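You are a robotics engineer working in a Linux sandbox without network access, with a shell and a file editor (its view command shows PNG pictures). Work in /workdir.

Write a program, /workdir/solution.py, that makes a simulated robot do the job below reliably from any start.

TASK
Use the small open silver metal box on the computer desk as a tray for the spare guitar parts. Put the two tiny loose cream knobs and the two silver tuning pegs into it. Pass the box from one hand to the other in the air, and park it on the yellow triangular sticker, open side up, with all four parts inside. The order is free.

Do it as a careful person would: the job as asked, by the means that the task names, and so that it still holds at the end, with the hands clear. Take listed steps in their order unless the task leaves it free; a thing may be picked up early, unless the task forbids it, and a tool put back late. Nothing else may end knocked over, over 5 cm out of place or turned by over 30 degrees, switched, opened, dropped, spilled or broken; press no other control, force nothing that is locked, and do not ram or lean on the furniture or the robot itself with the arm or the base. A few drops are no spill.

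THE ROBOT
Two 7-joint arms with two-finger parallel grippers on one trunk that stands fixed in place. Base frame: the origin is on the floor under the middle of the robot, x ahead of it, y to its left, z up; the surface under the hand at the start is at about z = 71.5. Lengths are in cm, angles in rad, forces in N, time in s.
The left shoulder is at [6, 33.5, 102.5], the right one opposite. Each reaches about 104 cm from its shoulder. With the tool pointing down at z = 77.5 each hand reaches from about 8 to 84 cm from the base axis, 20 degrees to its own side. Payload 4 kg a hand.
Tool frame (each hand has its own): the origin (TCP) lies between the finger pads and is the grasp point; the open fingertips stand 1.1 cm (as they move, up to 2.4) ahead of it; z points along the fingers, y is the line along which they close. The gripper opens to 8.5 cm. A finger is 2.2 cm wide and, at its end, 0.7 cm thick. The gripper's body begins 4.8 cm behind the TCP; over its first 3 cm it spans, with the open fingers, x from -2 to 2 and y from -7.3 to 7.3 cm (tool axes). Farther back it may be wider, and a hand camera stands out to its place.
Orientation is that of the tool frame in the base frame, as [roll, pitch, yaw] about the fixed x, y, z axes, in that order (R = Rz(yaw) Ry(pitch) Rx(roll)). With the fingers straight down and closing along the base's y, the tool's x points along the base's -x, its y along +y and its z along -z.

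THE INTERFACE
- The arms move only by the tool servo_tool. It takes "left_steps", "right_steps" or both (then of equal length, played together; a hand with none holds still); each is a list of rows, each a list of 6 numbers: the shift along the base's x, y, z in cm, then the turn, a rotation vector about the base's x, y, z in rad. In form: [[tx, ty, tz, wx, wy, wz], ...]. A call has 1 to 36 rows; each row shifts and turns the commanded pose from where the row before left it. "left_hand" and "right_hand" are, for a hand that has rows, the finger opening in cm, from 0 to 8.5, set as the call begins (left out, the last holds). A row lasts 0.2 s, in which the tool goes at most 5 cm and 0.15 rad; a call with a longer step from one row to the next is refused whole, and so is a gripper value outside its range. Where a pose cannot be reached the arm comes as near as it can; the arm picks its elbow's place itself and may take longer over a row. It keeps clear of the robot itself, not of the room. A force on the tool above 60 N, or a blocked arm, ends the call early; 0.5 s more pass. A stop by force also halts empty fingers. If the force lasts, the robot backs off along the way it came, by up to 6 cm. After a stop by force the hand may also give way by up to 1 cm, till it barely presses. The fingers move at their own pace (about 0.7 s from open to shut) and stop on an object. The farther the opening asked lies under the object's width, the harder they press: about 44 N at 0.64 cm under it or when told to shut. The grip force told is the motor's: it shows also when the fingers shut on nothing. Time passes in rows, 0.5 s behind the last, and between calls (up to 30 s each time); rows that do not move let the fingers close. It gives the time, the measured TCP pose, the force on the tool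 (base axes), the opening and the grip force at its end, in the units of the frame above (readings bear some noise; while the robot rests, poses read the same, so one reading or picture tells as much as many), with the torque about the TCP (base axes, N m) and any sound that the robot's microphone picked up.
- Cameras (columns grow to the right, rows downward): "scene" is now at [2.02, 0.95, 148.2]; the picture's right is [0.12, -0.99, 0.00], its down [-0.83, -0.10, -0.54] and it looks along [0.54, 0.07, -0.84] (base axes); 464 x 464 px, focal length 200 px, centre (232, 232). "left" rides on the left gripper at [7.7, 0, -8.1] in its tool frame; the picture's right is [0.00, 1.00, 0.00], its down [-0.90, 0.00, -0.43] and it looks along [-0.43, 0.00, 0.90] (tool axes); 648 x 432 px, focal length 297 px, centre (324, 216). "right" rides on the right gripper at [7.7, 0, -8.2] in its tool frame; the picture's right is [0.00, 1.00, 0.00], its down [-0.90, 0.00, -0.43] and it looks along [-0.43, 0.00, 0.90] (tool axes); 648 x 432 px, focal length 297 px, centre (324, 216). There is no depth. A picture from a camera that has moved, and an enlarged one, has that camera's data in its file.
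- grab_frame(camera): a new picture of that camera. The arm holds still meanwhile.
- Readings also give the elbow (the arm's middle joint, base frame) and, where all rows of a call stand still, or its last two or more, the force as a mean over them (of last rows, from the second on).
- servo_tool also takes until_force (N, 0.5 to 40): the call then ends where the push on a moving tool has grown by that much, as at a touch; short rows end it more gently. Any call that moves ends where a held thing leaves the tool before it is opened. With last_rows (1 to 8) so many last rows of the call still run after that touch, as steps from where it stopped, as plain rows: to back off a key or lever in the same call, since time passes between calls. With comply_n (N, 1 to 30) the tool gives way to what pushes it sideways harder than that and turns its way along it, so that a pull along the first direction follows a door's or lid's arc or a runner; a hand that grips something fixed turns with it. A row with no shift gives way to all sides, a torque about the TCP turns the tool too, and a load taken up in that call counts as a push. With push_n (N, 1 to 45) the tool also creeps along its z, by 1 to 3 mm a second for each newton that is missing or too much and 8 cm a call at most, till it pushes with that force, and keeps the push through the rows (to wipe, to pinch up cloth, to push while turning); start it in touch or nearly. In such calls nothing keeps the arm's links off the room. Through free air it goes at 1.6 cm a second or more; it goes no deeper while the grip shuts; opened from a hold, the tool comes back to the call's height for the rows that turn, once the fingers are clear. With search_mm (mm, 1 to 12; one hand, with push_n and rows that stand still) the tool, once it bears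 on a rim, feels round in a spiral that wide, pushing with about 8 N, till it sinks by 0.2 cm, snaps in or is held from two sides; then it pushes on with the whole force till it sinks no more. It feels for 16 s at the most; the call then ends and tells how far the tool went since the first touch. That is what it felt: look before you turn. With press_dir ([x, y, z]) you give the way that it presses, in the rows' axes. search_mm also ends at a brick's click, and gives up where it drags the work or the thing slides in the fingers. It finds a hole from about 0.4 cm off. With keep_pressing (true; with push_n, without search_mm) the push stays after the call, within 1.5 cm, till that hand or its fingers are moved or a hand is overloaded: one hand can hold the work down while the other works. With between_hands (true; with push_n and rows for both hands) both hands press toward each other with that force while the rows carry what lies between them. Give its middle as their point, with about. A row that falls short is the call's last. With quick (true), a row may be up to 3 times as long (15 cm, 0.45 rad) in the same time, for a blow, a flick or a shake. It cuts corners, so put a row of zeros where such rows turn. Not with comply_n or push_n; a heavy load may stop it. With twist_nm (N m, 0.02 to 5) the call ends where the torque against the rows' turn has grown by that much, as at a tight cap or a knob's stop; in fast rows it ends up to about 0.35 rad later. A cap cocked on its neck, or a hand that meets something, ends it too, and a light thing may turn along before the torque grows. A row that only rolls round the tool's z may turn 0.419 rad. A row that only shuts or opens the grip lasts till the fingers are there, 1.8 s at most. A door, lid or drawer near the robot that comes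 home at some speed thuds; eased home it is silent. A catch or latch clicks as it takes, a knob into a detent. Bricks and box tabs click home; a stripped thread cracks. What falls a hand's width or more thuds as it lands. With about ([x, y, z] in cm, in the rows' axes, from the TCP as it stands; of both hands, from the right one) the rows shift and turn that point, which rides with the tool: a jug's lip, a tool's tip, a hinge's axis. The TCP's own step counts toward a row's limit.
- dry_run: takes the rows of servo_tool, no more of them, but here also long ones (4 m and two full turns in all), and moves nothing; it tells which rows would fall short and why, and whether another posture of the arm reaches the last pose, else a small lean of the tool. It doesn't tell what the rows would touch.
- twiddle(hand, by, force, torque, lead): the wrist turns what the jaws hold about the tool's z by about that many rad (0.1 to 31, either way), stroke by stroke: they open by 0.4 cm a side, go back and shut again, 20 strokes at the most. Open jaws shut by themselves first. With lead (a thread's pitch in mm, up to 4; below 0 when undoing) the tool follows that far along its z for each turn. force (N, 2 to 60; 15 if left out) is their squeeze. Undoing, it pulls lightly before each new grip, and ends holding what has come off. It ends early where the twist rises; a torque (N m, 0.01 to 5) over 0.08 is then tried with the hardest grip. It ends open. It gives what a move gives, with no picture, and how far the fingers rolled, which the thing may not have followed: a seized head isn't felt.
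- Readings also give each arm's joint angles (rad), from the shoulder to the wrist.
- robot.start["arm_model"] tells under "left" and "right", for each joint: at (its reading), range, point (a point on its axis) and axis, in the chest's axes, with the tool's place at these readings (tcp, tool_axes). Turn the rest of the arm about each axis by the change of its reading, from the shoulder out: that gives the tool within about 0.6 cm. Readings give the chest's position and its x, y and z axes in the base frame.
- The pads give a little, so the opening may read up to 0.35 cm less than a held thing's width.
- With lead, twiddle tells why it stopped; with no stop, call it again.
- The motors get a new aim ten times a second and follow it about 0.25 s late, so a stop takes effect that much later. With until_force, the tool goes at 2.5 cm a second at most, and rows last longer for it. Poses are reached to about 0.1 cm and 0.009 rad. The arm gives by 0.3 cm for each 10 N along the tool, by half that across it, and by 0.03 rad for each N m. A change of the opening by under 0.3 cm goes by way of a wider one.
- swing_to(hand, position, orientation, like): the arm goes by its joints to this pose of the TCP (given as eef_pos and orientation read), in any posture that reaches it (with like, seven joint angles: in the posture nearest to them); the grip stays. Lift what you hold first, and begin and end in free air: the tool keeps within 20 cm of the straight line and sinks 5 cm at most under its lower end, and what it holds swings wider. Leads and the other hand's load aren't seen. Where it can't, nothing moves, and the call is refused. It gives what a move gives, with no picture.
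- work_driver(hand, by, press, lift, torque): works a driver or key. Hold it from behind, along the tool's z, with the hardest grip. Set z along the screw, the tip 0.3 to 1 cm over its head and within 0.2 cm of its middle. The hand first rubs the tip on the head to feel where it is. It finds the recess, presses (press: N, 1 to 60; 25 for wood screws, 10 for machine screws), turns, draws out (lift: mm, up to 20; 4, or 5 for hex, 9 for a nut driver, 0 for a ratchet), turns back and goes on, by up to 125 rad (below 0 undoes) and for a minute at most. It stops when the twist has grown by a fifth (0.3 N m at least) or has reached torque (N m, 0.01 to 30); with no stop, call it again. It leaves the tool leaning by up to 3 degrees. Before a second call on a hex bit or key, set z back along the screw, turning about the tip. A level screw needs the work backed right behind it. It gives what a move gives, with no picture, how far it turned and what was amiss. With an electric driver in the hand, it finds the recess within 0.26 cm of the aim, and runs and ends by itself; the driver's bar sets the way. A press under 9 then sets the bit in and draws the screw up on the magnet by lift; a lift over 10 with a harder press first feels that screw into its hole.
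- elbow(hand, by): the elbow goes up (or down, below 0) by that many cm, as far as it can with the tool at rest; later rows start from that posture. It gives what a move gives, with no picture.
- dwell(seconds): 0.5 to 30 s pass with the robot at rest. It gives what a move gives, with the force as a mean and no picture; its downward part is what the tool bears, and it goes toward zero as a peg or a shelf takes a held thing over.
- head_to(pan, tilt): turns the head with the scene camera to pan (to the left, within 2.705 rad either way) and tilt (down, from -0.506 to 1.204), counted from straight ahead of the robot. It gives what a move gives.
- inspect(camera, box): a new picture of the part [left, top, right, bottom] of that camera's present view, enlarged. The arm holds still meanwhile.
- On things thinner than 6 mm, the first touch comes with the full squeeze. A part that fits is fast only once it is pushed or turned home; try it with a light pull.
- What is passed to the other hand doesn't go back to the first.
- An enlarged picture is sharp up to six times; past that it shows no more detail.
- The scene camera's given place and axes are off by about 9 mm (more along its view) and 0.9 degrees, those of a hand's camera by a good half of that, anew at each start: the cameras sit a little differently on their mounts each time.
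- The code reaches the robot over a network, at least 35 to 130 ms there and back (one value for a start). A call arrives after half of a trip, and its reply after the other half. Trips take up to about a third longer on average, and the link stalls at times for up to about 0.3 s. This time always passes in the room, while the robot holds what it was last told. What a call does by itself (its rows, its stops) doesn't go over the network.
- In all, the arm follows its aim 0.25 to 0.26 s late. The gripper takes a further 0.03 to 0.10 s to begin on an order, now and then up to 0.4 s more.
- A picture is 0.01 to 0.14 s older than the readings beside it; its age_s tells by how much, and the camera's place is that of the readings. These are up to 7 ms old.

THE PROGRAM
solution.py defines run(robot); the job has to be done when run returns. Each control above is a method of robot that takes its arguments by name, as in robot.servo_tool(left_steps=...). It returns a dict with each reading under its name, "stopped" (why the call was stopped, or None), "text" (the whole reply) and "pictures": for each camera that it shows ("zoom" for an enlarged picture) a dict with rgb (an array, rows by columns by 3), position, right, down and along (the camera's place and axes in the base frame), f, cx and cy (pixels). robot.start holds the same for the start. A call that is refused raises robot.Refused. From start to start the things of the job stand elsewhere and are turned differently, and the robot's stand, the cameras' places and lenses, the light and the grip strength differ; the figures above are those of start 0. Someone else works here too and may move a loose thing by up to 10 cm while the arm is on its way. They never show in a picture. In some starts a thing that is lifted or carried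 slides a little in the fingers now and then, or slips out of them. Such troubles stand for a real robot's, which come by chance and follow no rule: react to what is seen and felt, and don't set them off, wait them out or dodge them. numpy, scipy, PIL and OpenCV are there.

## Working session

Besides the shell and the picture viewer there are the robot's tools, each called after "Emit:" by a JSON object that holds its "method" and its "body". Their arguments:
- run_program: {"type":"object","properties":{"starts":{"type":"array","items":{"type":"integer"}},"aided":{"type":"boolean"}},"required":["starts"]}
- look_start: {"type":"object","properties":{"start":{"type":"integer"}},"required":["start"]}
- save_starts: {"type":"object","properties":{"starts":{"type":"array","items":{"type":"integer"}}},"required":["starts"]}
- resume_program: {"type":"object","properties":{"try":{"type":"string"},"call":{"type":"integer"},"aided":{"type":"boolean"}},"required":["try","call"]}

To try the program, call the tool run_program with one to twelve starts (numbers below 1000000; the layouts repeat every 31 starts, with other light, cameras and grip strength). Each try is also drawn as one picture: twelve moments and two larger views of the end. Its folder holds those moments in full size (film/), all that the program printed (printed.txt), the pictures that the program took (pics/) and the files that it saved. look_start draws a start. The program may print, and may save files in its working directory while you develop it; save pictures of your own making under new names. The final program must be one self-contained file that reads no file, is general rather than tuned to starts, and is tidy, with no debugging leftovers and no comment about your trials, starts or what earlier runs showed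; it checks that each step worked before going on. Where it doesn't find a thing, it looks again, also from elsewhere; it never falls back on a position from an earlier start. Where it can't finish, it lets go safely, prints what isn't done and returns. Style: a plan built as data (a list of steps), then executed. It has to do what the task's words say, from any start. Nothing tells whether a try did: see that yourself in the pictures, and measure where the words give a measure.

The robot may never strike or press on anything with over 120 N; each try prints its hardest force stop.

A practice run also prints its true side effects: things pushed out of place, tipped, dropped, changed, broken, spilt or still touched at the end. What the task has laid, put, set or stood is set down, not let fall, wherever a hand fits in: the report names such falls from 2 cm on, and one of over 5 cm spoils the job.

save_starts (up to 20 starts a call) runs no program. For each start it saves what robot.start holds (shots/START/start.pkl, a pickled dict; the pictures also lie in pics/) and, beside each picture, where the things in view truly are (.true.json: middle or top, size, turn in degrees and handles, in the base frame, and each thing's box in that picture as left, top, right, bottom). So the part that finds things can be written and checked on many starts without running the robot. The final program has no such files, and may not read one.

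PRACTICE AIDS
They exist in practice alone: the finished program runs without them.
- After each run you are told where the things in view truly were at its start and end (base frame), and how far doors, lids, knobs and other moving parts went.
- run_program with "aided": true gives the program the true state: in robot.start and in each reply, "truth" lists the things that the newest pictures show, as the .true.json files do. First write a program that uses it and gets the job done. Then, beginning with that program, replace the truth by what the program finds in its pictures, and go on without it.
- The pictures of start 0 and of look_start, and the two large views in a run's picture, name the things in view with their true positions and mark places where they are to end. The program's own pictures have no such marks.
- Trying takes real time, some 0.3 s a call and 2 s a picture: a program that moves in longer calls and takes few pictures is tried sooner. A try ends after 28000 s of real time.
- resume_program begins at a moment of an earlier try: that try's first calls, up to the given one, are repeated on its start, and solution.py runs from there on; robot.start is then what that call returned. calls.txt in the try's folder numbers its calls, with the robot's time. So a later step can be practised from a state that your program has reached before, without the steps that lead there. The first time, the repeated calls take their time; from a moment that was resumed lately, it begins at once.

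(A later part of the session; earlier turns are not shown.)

```bash
cd /workdir; echo "== 117"; grep -n -m1 -B26 -A12 '^trouble' runs/022_start117/trace.txt | cut -c1-120 | sed 's/STOP .*/STOP/' | cut -d- -f2-; echo "== 123"; grep -m1 -B12 -A2 '^trouble' runs/022_start123/trace.txt | cut -c1-150 | sed 's/STOP .*/STOP/'; echo "== 122"; grep -m2 -B14 -A4 '^trouble' runs/022_start122/trace.txt | cut -c1-120 | sed 's/STOP .*/STOP/'
```

```text
== 117
    #41 t111.0 servo r [  4.37 -51.44   4.01] az70 t28 w2.6 F0.8  
    #42 t112.3 servo r [  4.36 -51.5    3.99] az70 t28 w0.0 F0.5  
    #43 t113.1 servo r [  4.35 -51.4    4.62] az70 t28 w0.0 F0.5  
    #44 t115.3 servo r [  2.33 -57.06   4.68] az71 t28 w0.0 F1.0  
    #45 t116.5 servo r [  2.34 -57.14   7.03] az71 t28 w0.0 F0.9  
    #46 t121.6 swing r [  3.21 -60.45  13.  ] az56 t27 w0.0 F0.5  
    #47 t122.6 swing r [  0.06 -56.98  13.04] az68 t27 w0.0 F0.3  
    #48 t123.5 swing r [ -3.44 -54.15  13.22] az79 t28 w0.0 F0.5  
    #49 t124.5 swing r [ -3.85 -49.82  14.08] az84 t31 w0.0 F1.6  
    #50 t125.4 swing r [ -4.32 -46.36  14.94] az87 t33 w0.0 F0.4  
    #51 t126.4 swing r [ -2.97 -42.45  15.36] az85 t36 w0.0 F0.5  
    #52 t127.7 swing r [ -3.07 -36.62  15.6 ] az86 t39 w0.0 F0.8  
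    #53 t129.2 swing r [ -0.52 -30.97  13.87] az81 t39 w0.0 F1.3  
    #54 t130.8 swing r [  0.48 -24.44  11.6 ] az78 t36 w0.0 F0.7  
    #55 t132.5 swing r [  3.18 -19.62   8.8 ] az67 t28 w0.0 F1.4  
    #56 t133.5 swing r [  5.42 -17.71  10.07] az60 t28 w0.0 F0.4  
    #57 t140.4 swing l [ 3.93 -1.3  28.94] az-98 t15 w8.5 F1.2  
    #58 t145.3 swing l [ 12.84 -11.09  17.02] az-119 t10 w8.5 F0.6  
  check_box_in #59 [0.29] box moved[-5.39 -0.    0.58]  0s
    #60 t148.1 servo l [ 12.51 -11.72  12.99] az-120 t10 w8.5 F1.0  
    #61 t150.2 servo l [ 12.2  -12.28   9.08] az-120 t10 w8.5 F1.0  
    #62 t151.8 servo l [ 12.21 -12.28   9.1 ] az-120 t10 w0.0 F0.8  
    #63 t153.6 servo l [ 12.2  -12.28   9.1 ] az-120 t10 w8.51 F0.8  
    #64 t154.3 servo l [ 12.21 -12.28   9.1 ] az-120 t10 w8.51 F0.9  
    #65 t155.5 servo l [ 12.53 -11.65  13.  ] az-119 t10 w8.51 F1.0  
    #66 t156.7 servo l [ 12.79 -11.11  16.94] az-119 t10 w8.51 F0.2  
60:trouble in 'pass the box from the right hand to the left': the left hand shut to 0.00 cm at the box
    #67 t162.3 swing l [-13.9    6.88  40.52] az-84 t0 w8.51 F0.7  
    #68 t163.5 swing r [  5.39 -17.73  10.06] az60 t28 w0.0 F1.0  
    #69 t169.2 swing l [ 12.84 -11.09  16.95] az-120 t10 w8.51 F0.6  
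  check_box_in #70 [0.27] box moved[-5.28  0.    0.67]  0s
    #71 t171.8 servo l [ 12.52 -11.69  13.03] az-119 t10 w8.51 F0.7  
    #72 t173.9 servo l [ 12.23 -12.18   9.09] az-119 t10 w8.51 F0.6  
    #73 t175.5 servo l [ 12.23 -12.18   9.1 ] az-119 t10 w0.01 F1.0  
    #74 t177.3 servo l [ 12.23 -12.18   9.1 ] az-119 t10 w8.54 F0.7  
    #75 t178.1 servo l [ 12.21 -12.3    9.12] az-121 t10 w8.54 F1.5  
    #76 t179.2 servo l [ 12.59 -11.65  13.09] az-120 t10 w8.54 F0.4  
    #77 t180.4 servo l [ 12.83 -11.22  16.89] az-118 t10 w8.54 F0.6  
trouble in 'pass the box from the right hand to the left': the left hand shut to 0.01 cm at the box
== 123
    #80 t221.8 swing r [ 20.49 -40.48   8.84] az-70 t18 w1.0 F0.7  
    #81 t222.8 swing r [ 17.3  -34.86   7.7 ] az-71 t11 w1.0 F0.8  
    #82 t223.9 swing r [ 12.87 -30.33   6.89] az-94 t7 w1.0 F0.7  
    #83 t225.5 swing r [  9.05 -27.56   6.61] az-115 t4 w1.0 F0.9  
    #84 t229.6 swing r [  7.79 -29.85   6.4 ] az-17 t16 w1.0 F0.7  
    #85 t232.0 swing r [  8.47 -25.64   6.33] az15 t26 w1.0 F1.1  
    #86 t235.9 swing r [ 10.78 -19.31   7.22] az35 t32 w1.0 F0.8  
    #87 t237.3 swing r [ 11.28 -17.02   8.41] az40 t34 w1.0 F0.9  
    #88 t239.0 swing r [ 10.5  -11.71  10.6 ] az50 t39 w1.0 F1.1  
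    #89 t240.2 swing r [ 10.23 -10.7   10.21] az52 t39 w0.01 F1.4 ['thud'] STOP
    #90 t241.8 dwell r [ 10.26 -10.7   10.22] az51 t39 w0.01 F0.8  
    #91 t243.0 servo r [ 10.26 -10.7   10.22] az51 t39 w1.03 F1.2  
trouble in 'put the first knob into the box': the knob slipped out of the right hand
    #92 t246.1 swing r [ 30.27 -26.12  23.44] az15 t51 w1.03 F0.2  
    #93 t247.9 swing r [ 31.46 -49.82  25.62] az-23 t51 w1.03 F0.5  
== 122
    #61 t160.7 swing l [ 11.71 -18.68   8.15] az-102 t20 w6.61 F1.3  
    #62 t162.6 swing l [ 10.87 -12.51   6.77] az-110 t20 w6.61 F5.2  
    #63 t164.6 swing l [ 8.02 -6.8   8.5 ] az-122 t24 w6.61 F2.0  
    #64 t165.7 servo l [ 8.29 -7.01  6.83] az-122 t24 w6.61 F7.7  
    #65 t167.9 servo l [ 8.1  -6.98  5.49] az-122 t24 w6.61 F2.2  STOP
    #66 t169.0 servo l [ 8.01 -6.88  5.4 ] az-122 t24 w6.61 F1.2  STOP
    #67 t170.2 servo l [ 8.11 -6.91  8.53] az-122 t24 w6.61 F1.3  
    #68 t175.0 swing r [ 10.53 -73.93  38.89] az-79 t30 w8.51 F1.1  
    #69 t176.9 swing r [  7.75 -57.92  29.67] az-86 t27 w8.51 F1.8  
    #70 t178.4 swing r [  0.72 -44.49  26.36] az-103 t16 w8.51 F0.7  
    #71 t180.0 swing r [ -0.2  -28.79  22.66] az-39 t2 w8.51 F0.8  
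    #72 t181.8 swing r [  5.26 -20.27  14.6 ] az18 t11 w8.51 F1.5  
    #73 t182.8 swing r [  4.99 -18.51  14.31] az30 t12 w8.51 F0.5  
  check_box_in #75 [0.76] box moved[ 1.78  0.   -0.32]  0s
trouble in 'park the box on the sticker': the box met something above the desk
    #76 t186.6 swing r [ 17.54 -37.68  30.55] az-22 t28 w8.51 F0.7  
    #77 t190.2 swing r [  3.58 -82.4   42.52] az-86 t24 w8.51 F1.1  
    #78 t193.1 swing r [-13.75 -87.09  42.52] az72 t0 w8.51 F1.6  
    #79 t194.3 swing l [ 8.02 -6.82  8.48] az-122 t24 w6.61 F2.3  
    #80 t195.4 servo l [ 8.09 -6.82  6.54] az-122 t24 w6.61 F2.1  
    #81 t197.4 servo l [ 8.11 -6.86  5.39] az-122 t24 w6.61 F2.1  STOP
    #82 t198.5 servo l [ 8.1  -6.89  5.4 ] az-122 t24 w6.61 F1.3  STOP
    #83 t199.7 servo l [ 8.07 -6.92  8.4 ] az-122 t24 w6.61 F2.4  
    #84 t204.0 swing r [  9.05 -78.77  45.29] az-73 t27 w8.51 F0.8  
    #85 t207.3 swing r [ 12.08 -26.29  24.87] az-19 t23 w8.51 F1.1  
    #86 t208.8 swing r [  2.05 -14.55  18.34] az12 t13 w8.51 F0.9  
    #87 t209.8 swing r [  0.07 -11.74  17.41] az29 t12 w8.51 F0.9  
  check_box_in #89 [0.93] box moved[ 1.75 -0.   -0.23]  0s
trouble in 'park the box on the sticker': the box met something above the desk
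    #90 t212.8 swing r [  8.15 -22.87  22.14] az-17 t18 w8.51 F0.7  
    #91 t216.0 swing r [ 14.89 -71.63  43.86] az-65 t33 w8.51 F1.0  
    #92 t218.3 swing r [ -2.14 -85.79  45.46] az-78 t15 w8.51 F0.7  
    #93 t220.3 swing r [-13.71 -87.03  42.48] az38 t0 w8.51 F0.3  
```

```bash
cd /workdir; wc -l src/*; cat src/80_job.py
```

```text
   109 src/10_head.py
   353 src/20_world.py
    86 src/40_grasps.py
   221 src/45_paths.py
   243 src/50_body.py
   283 src/60_planner.py
   142 src/62_views.py
   128 src/63_fit.py
    95 src/64_find.py
   292 src/65_look.py
   287 src/80_job.py
  2239 total
# ---------------------------------------------------------------- the job

class Job:
    """The actions of the plan and the tests of their results. Each action can be begun again after trouble."""

    def __init__(self, robot):
        self.body = Body(robot)
        self.planner = Planner(self.body)
        self.eyes = Eyes(self.body)
        self.has_passed = self.has_reviewed = False

    def holder(self, kind):
        return next((hand for hand, load in self.body.loads.items() if load and load.thing.kind == kind), None)

    def in_the_way(self):
        return [thing for thing in self.body.things
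                if thing.kind != "box" and np.linalg.norm(thing.place - self.body.sticker) < 7]

    # Tests.

    def surveyed(self):
        return self.body.sticker is not None

    def nothing_fallen(self):
        return not self.body.fallen

    def sticker_free(self):
        return self.parked() or self.holder("box") or not self.in_the_way()

    def passed(self):
        return self.has_passed

    def parked(self):
        return not self.holder("box") and any(np.linalg.norm(box.place - self.body.sticker) < 1.3
                                              for box in self.body.known("box"))

    def stowed(self, kind, count):
        return sum(part.kind == kind for part in self.body.contents) >= count

    def reviewed(self):
        return self.has_reviewed

    def hands_clear(self):
        body = self.body
        return not body.held() and all(np.linalg.norm(body.tool(hand)[:3, 3] - thing.place) > 20
                                       for hand in HANDS for thing in body.things)

    # Parts of actions.

    def close_on(self, hand, thing, way, grip):
        """Feels its way from a standoff to a grasp, shuts the fingers and checks that they hold the thing."""
        body = self.body
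        passed = sum(1 for _ in itertools.takewhile(lambda tool: body.feel(hand, tool, 0.5, touch=5) < 0.45, way[1:]))
        blocked = passed < len(way) - 1
        if not blocked:
            body.fingers(hand, 0)
        width = body.opening(hand)
        if blocked or not grip.width - 0.4 < width < grip.width + 0.7:
            if thing not in body.held():
                body.lose(thing)
            body.fingers(hand, grip.opening)
            for tool in way[passed::-1]:
                body.line(hand, tool)
            raise Trouble(f"the {hand} hand " + ("was blocked" if blocked else f"shut to {width:.2f} cm")
                          + f" at the {thing.kind}")
        body.loads[hand] = Load.taken(thing, way[-1], grip)
        body.loads[hand].width = width

    def take(self, thing, *options):
        """Picks a thing up, after a close look, for the first option (hands, sequel) that works; tells the hand."""
        body = self.body
        for _ in range(4):
            picks = (self.planner.pick(thing, *option, scooping) for scooping in (False, True) for option in options)
            pick = next(filter(None, picks), None)
            if pick is None:
                body.lose(thing)
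                raise Trouble(f"no way to take the {thing.kind}")
            hand, grip, before = pick.hand, pick.grip, thing.frame
            body.rest(OTHER[hand])
            body.fingers(hand, min(grip.opening, body.opening(hand)))
            body.travel(hand, pick.posture)
            body.fingers(hand, grip.opening)
            if self.eyes.check(hand, thing) is False:
                raise Trouble(f"the {thing.kind} is no longer where it was seen")
            if grip.axis is None:
                change = pose(carry(thing.frame, grip.point) - carry(before, grip.point))
            else:
                change = thing.frame @ np.linalg.inv(before)
            if close(pick.way_in[-1], change @ pick.way_in[-1], 0.5, 0.1):
                self.close_on(hand, thing, change @ pick.way_in, grip)
                for near in body.things:
                    if np.linalg.norm(near.place - thing.place) < 5:
                        near.views = []
                for tool in change @ pick.way_out:
                    body.line(hand, tool, step=0.8)
                return hand
        raise Trouble(f"the {thing.kind} does not stay in place")

    def let_go(self, hand, opening):
        self.body.held()
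        self.body.loads[hand] = None
        self.body.fingers(hand, opening)
        self.has_reviewed = False

    def set_down(self, hand, choose):
        """Stands a load on the desk, at the tool pose that a method of the planner chooses."""
        body, eyes, load = self.body, self.eyes, self.body.loads[hand]
        thing = load.thing
        routes, _, tool = choose(hand, load)
        if tool is None:
            raise Trouble(f"no room to set the {thing.kind} down")
        body.rest(OTHER[hand])
        body.travel(hand, routes.best(body.joints(hand)))
        body.line(hand, shifted(tool, 3 * UP))
        if body.feel(hand, shifted(tool, -UP), step=0.25, touch=3) > (2 if thing.kind == "box" else 3):
            body.line(hand, shifted(tool, HOVER * UP))
            if thing.kind == "box" and eyes.look(OTHER[hand], *eyes.looks_at(thing.place, 26)[0][1:]):
                eyes.check_box_in(hand)
            raise Trouble(f"the {thing.kind} met something above the desk")
        self.let_go(hand, load.grip.opening)
        thing.frame, thing.views = tool @ load.frame, []
        body.line(hand, backed(body.tool(hand), STANDOFF))
        eyes.confirm(thing, hand)

    def put_aside(self, kinds=("knob", "peg")):
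        for kind in kinds:
            if self.holder(kind):
                self.set_down(self.holder(kind), self.planner.aside)

    # Actions.

    def look_around(self):
        self.eyes.survey()

    def find_fallen(self):
        self.eyes.search(self.body.fallen.pop())

    def free_sticker(self):
        self.put_aside()
        for part in self.in_the_way()[:1]:
            self.take(part, (HANDS, self.planner.aside))
            self.put_aside()

    def pass_box(self):
        """Where the giver cannot take the box as it stands, it is first set down in a better place."""
        body, planner = self.body, self.planner
        giver, taker = "right", "left"
        self.put_aside()
        if not self.holder("box"):
            self.take(self.eyes.find("box"), ([giver], planner.meeting), (HANDS, planner.aside))
        if self.holder("box") != giver:
            return self.put_aside(["box"])
        load = body.loads[giver]
        body.rest(taker)
        routes, _, take = planner.meeting(giver, load)
        if take is None:
            self.put_aside(["box"])
            raise Trouble("no place to pass the box")
        body.travel(giver, routes.best(body.joints(giver)))
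        planned = body.tool(giver) @ load.frame @ take.tool
        routes = body.routes(taker, [backed(planned, STANDOFF), planned], body.other_arm(taker))
        if not len(routes):
            raise Trouble("the box is out of the other hand's reach")
        body.fingers(taker, take.grip.opening)
        taken = Load.taken(load.thing, load.thing.frame @ take.tool, take.grip)
        body.travel(taker, routes.best(body.joints(taker), planner.park(taker, taken)[0] or None))
        self.eyes.check_box_in(giver)
        tool = body.tool(giver) @ load.frame @ take.tool
        if not close(planned, tool, 1.2, 0.12):
            raise Trouble(f"the box has slid in the {giver} hand")
        body.held()
        self.close_on(taker, load.thing, [backed(tool, back) for back in (STANDOFF, STANDOFF / 2, 0)], take.grip)
        self.let_go(giver, load.grip.opening)
        self.has_passed = True
        body.line(giver, backed(body.tool(giver), STANDOFF))
        self.eyes.check_box_in(taker)

    def park_box(self):
        self.put_aside()
        if not self.holder("box"):
            box = self.eyes.find("box")
            if self.parked():
                return
            self.take(box, (["left"], self.planner.park))
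        self.set_down(self.holder("box"), self.planner.park)

    def stow(self, kind, _):
        """Puts a part into the box. A hand that cannot reach in there sets it down for the other one."""
        body, planner, eyes = self.body, self.planner, self.eyes
        box, hand = eyes.find("box"), self.holder(kind)
        if not hand:
            self.put_aside()
            part = eyes.find(kind)
            if part is None:
                return
            hand = self.take(part, (HANDS, planner.drop), (HANDS, planner.aside))
        load = body.loads[hand]
        routes, _, tool = planner.drop(hand, load)
        if tool is None:
            return self.put_aside()
        before = box.frame
        body.rest(OTHER[hand])
        body.travel(hand, routes.best(body.joints(hand)))
        if eyes.check(hand, box) is False or not close(before, box.frame, 0.6, 0.1):
            raise Trouble("the box is no longer where it was parked")
        tool = box.frame @ np.linalg.inv(before) @ tool
        body.line(hand, shifted(tool, (HOVER - 0.5) * UP))
        body.feel(hand, tool, step=0.5, touch=2.5)
        if body.held() and load.thing.bottom() - box.place[2] > FLOOR + 2:
            body.line(hand, shifted(tool, HOVER * UP), step=0.8)
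            box.views = []
            self.put_aside()
            raise Trouble(f"the {kind} was stopped above the box's floor")
        self.let_go(hand, load.width + RELEASE)
        part = load.thing
        part.views, part.frame = [], shifted(part.frame, (box.place[2] + FLOOR - part.bottom()) * UP)
        body.line(hand, shifted(tool, HOVER * UP), step=0.8)
        eyes.check_stowed(hand, part, box)
        if not eyes.confirm(box, hand) or not inside(box, part):
            part.views = []
            raise Trouble(f"the box was gone from under the {kind}")
        body.stow(part, box)

    def review(self):
        """Looks from well away at the box, and round it for any part that was not seen to lie in it."""
        body, eyes = self.body, self.eyes
        box = eyes.find("box")
        views = eyes.look_from(eyes.looks_at(box.place, 36))
        if not views or not eyes.check(views[-1].hand, box):
            raise Trouble("the box was not seen where it was parked")
        for kind in {part.kind for part in body.contents if not part.views}:
            score, stray = eyes.pick_out_near(kind, views, box.place, STRAY + 2)
            if score > SURE[kind]:
                body.contents.remove(next(part for part in body.contents if part.kind == kind and not part.views))
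                body.things.append(stray)
                raise Trouble(f"a {kind} lies beside the box")
        self.has_reviewed = True

    def clear_hands(self):
        """Takes both hands away, after setting down whatever they still hold."""
        self.put_aside(["knob", "peg", "box"])
        for hand in HANDS:
            self.body.rest(hand)


@dataclass(frozen=True)
class Step:
    name: str
    action: Callable
    done: Callable
    arguments: tuple = ()
    needs: Callable = Job.surveyed


PLAN = [
    Step("find the desk and the things on it", Job.look_around, Job.surveyed, needs=lambda job: True),
    Step("find what has slipped out of a hand", Job.find_fallen, Job.nothing_fallen),
    Step("take parts off the sticker", Job.free_sticker, Job.sticker_free),
    Step("pass the box from the right hand to the left", Job.pass_box, Job.passed),
    Step("park the box on the sticker", Job.park_box, Job.parked, needs=Job.passed),
    Step("put the first knob into the box", Job.stow, Job.stowed, ("knob", 1), Job.parked),
    Step("put the second knob into the box", Job.stow, Job.stowed, ("knob", 2), Job.parked),
    Step("put the first peg into the box", Job.stow, Job.stowed, ("peg", 1), Job.parked),
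    Step("put the second peg into the box", Job.stow, Job.stowed, ("peg", 2), Job.parked),
    Step("look the result over", Job.review, Job.reviewed, needs=Job.parked),
    Step("take the hands away", Job.clear_hands, Job.hands_clear),
]
ATTEMPTS = 8


def run(robot):
    """Always works on the first step that is not done, so that what has come undone is done again."""
    job, attempts = Job(robot), Counter()

    def undone():
        return [step for step in PLAN if not (step.needs(job) and step.done(job, *step.arguments))]

    while step := next((step for step in undone() if step.needs(job) and attempts[step] < ATTEMPTS), None):
        attempts[step] += 1
        try:
            step.action(job, *step.arguments)
        except Exception as trouble:    # whatever goes wrong, the plan must still reach its last step
            print(f"trouble in '{step.name}': {trouble}")
    for step in undone():
        print("not done:", step.name)
    if not undone():
        print("the box stands on the sticker with all four parts in it")
```

```bash
cd /workdir; cat src/50_body.py
```

```text
# ---------------------------------------------------------------- moving

@dataclass
class Load:
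    """A held thing: its frame and what was up as it lay, both in tool axes, and its width in the fingers."""
    thing: Thing
    frame: np.ndarray
    up: np.ndarray
    grip: Grip
    width: float

    @classmethod
    def taken(cls, thing, tool, grip):
        """A box is to be carried upright, however it lay."""
        frame = np.linalg.inv(tool) @ thing.frame
        return cls(thing, frame, frame[:3, 2] if thing.kind == "box" else tool[2, :3], grip, grip.width)

    def balls(self):
        balls = self.thing.balls()
        return np.column_stack([carry(self.frame, balls[:, :3]), balls[:, 3]])


@dataclass
class Routes:
    """The postures from which an arm can follow a chain of straight moves, and where each one ends."""
    first: np.ndarray
    last: np.ndarray
    cost: np.ndarray

    def __len__(self):
        return len(self.cost)

    def costs_from(self, joints):
        return self.cost + np.linalg.norm((self.first - np.asarray(joints)[..., None, :]) * JOINT_COST, axis=-1)

    def best(self, joints, then=None):
        """The best first posture when coming from `joints`, with an eye on the routes that follow."""
        costs = self.costs_from(joints)
        if then is not None:
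            costs = costs + 2 * then.costs_from(self.last).min(1)
        return self.first[np.argmin(costs)]


JOINT_COST = np.array([1, 1.2, 0.8, 1, 0.7, 0.8, 0.6])
STRAY = 12.0        # how far a thing may go when it is moved or falls
REST = {"left": (26, 47, 112), "right": (26, -47, 114)}


class Body:
    """The robot, what it holds, what it knows to stand around it, and its collision-free moves."""

    def __init__(self, robot):
        self.robot, self.state = robot, robot.start
        self.arms = {hand: Arm(robot.start, hand) for hand in HANDS}
        self.loads = dict.fromkeys(HANDS)
        self.desk = self.sticker = None
        self.doubt = 0.0        # how far the furniture may be from where it is believed to be
        self.things = []
        self.contents = []      # the parts in the box, in its frame; they are not among the things
        self.lost = []          # things as they were last believed to be, before they went missing
        self.fallen = []        # the kinds of those that slipped and have not been looked for
        self.random = np.random.default_rng(0)

    def call(self, control, **arguments):
        try:
            reply = getattr(self.robot, control)(**arguments)
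        except self.robot.Refused as refusal:
            raise Trouble(f"{control} was refused: {refusal}") from None
        if "left_eef_pos" in reply:
            self.state = reply
        return reply

    def tool(self, hand):
        axes = Rotation.from_euler("xyz", self.state[f"{hand}_orientation"]).as_matrix()
        return pose(self.state[f"{hand}_eef_pos"], axes)

    def joints(self, hand):
        return np.array(self.state[f"{hand}_joint angles"])

    def opening(self, hand):
        return float(np.clip(self.state[f"{hand}_width"], 0, 8.5))

    # What is in the way.

    def furniture(self):
        return [Solid(self.desk @ s.frame, s.half, s.pad + self.doubt, s.round) for s in FURNITURE]

    def held(self):
        """The things in the hands, at their present places."""
        for hand, load in self.loads.items():
            if load:
                load.thing.frame = self.tool(hand) @ load.frame
        return [load.thing for load in self.loads.values() if load]

    def loose(self, but=()):
        """The things that lie about. A missing box may be anywhere round its last place, or on the whole desk."""
        solids = [s for thing in self.things if thing not in [*but, *self.held()] for s in thing.bulk()]
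        if not self.known("box"):
            heights = self.desk[2, 3] + np.array([0, BOX_HEIGHT])
            solids += ([drum(*box.place[:2], heights, STRAY + BOX_LENGTH / 2) for box in self.missing("box")[:1]]
                       or [DESK_TOP.within(shifted(self.desk, BOX_HEIGHT * UP))])
        return solids

    def known(self, kind):
        return [thing for thing in self.things if thing.kind == kind]

    def missing(self, kind):
        return [thing for thing in reversed(self.lost) if thing.kind == kind]

    def stowed(self, box):
        return [Thing(part.kind, box.frame @ part.frame) for part in self.contents]

    def stow(self, part, box):
        self.things.remove(part)
        part.frame = np.linalg.inv(box.frame) @ part.frame
        self.contents.append(part)

    def lose(self, thing):
        self.things.remove(thing)
        self.lost.append(thing)

    def other_arm(self, hand):
        other = OTHER[hand]
        solids = self.arms[other].solids(self.joints(other), self.opening(other))
        load = self.loads[other]
        return solids + (Thing(load.thing.kind, self.tool(other) @ load.frame).solids() if load else [])

    def obstacles(self, hand):
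        return Obstacles(self.furniture() + TRUNK + self.loose() + self.other_arm(hand))

    def balls(self, hand):
        balls, load = hand_balls(self.opening(hand), fine=False), self.loads[hand]
        return np.vstack([balls, load.balls()]) if load else balls

    def routes(self, hand, poses, beside=(), margin=0.7):
        """The postures from which straight moves through these poses keep the arm's links clear."""
        arm = self.arms[hand]
        first = arm.postures(poses[0]) if arm.reaches(np.array(poses)).all() else np.empty((0, 7))
        if not len(first):
            return Routes(first, first, np.empty(0))
        obstacles = Obstacles(self.furniture() + TRUNK + list(beside))
        joints, good = first, np.ones(len(first), bool)
        slack, room = np.full((2, len(first)), np.inf)
        for target in poses:
            joints, reached = arm.follow(joints, target)
            _, points, _ = arm.forward(joints)
            centres, radii = arm.link_balls(points)
            room = np.minimum(room, (obstacles.distance(centres) - radii).min(1))
            slack = np.minimum(slack, arm.slack(joints))
            good &= reached
        hand_room = obstacles.clearance(np.array(poses), HAND_BODY).min()
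        good &= (room > margin) & (slack > 0.08) & (hand_room > margin - 0.5)
        cost = 3 * shortfall(room, 5) + 3 * shortfall(slack, 0.45) + (np.maximum(140 - points[:, 3, 2], 0) / 25) ** 2
        return Routes(first[good], joints[good], cost[good])

    # Moves.

    def check_loads(self, reply):
        if "left the tool" in (reply["stopped"] or ""):
            self.call("dwell", seconds=1)
        for hand, load in self.loads.items():
            if load and self.opening(hand) < load.width - max(0.35 * load.width, 0.12):
                self.held()
                self.loads[hand] = None
                if load.thing not in self.held():
                    self.lose(load.thing)
                    self.fallen.append(load.thing.kind)
                self.fingers(hand, load.width)
                raise Trouble(f"the {load.thing.kind} slipped out of the {hand} hand")

    def line(self, hand, target, step=1.5, touch=None):
        """A straight move. With `touch` (N) it ends at a contact and tells whether there was one."""
        shift, turn = gap(self.tool(hand), target)
        rows = int(min(max(np.linalg.norm(shift) / step, np.linalg.norm(turn) / 0.06) + 1, 36))
        guard = {"until_force": touch} if touch else {}
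        reply = self.call("servo_tool", **{f"{hand}_steps": [(np.r_[shift, turn] / rows).tolist()] * rows}, **guard)
        self.check_loads(reply)
        if reply["stopped"] and touch:
            return True
        if not close(self.tool(hand), target, 0.8, 0.08):
            raise Trouble(f"the {hand} hand fell short of its aim ({reply['stopped']})")
        return False

    def feel(self, hand, target, step, touch):
        """A straight move that ends at a lasting contact; tells how far short of the target it ended."""
        short = np.inf
        for _ in range(3):
            touched = self.line(hand, target, step, touch)
            before, short = short, np.linalg.norm(gap(self.tool(hand), target)[0])
            if not touched or short < 0.45 or before - short < 0.35:
                break
        return short

    def fingers(self, hand, opening):
        if abs(opening - self.opening(hand)) > 0.15:
            opening = float(np.clip(opening, 0, 8.5))
            self.call("servo_tool", **{f"{hand}_steps": [[0.0] * 6] * 2, f"{hand}_hand": opening})

    def swing(self, hand, joints, halvings=3):
        """A move by the joints. If it is refused, it is made in halves, and the shortest piece as a guarded line."""
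        (tool,), _, _ = self.arms[hand].forward(joints)
        try:
            reply = self.call("swing_to", hand=hand, position=tool[:3, 3].tolist(), like=joints.tolist(),
                              orientation=Rotation.from_matrix(tool[:3, :3]).as_euler("xyz").tolist())
        except Trouble:
            if halvings:
                self.swing(hand, (self.joints(hand) + joints) / 2, halvings - 1)
                self.swing(hand, joints, halvings - 1)
            elif self.feel(hand, tool, step=1.0, touch=6) > 1.5:
                raise
            return
        self.check_loads(reply)
        if not close(self.tool(hand), tool, 1.5, 0.15):
            raise Trouble(f"the {hand} arm did not arrive ({reply['stopped']})")

    def travel(self, hand, goal):
        """Takes the arm to a posture round everything that is known; with a load, slowly and low over clear ground."""
        start, load = self.joints(hand), self.loads[hand]
        if np.abs(goal - start).max() > 0.01:
            finder = PathFinder(self.arms[hand], self.balls(hand), self.obstacles(hand), self.desk, load, self.random)
            for joints in finder.plan(start, goal):
                self.swing(hand, joints)

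    def rise(self, hand, height):
        """Takes a hand straight up, as far towards a height over the desk as there is room."""
        tool = self.tool(hand)
        track = along([tool, shifted(tool, max(self.desk[2, 3] + height - tool[2, 3], 0) * UP)], 9)
        room = Obstacles(self.furniture() + self.other_arm(hand)).clearance(track, self.balls(hand))
        free = np.logical_and.accumulate((room >= min(room[0], 1)) & self.arms[hand].reaches(track))
        if free.any() and track[free][-1, 2, 3] > tool[2, 3] + 0.5:
            self.line(hand, track[free][-1])

    def at_rest(self, hand):
        return np.linalg.norm(self.tool(hand)[:3, 3] - REST[hand]) < 2

    def rest(self, hand):
        """Takes an empty hand out of the way, to the robot's own side."""
        if not self.at_rest(hand) and not self.loads[hand]:
            options = [self.routes(hand, [pose(REST[hand], aim(azimuth, 0))]) for azimuth in range(0, 360, 60)]
            routes = min(filter(len, options), key=lambda option: option.costs_from(self.joints(hand)).min())
            self.travel(hand, routes.best(self.joints(hand)))
```

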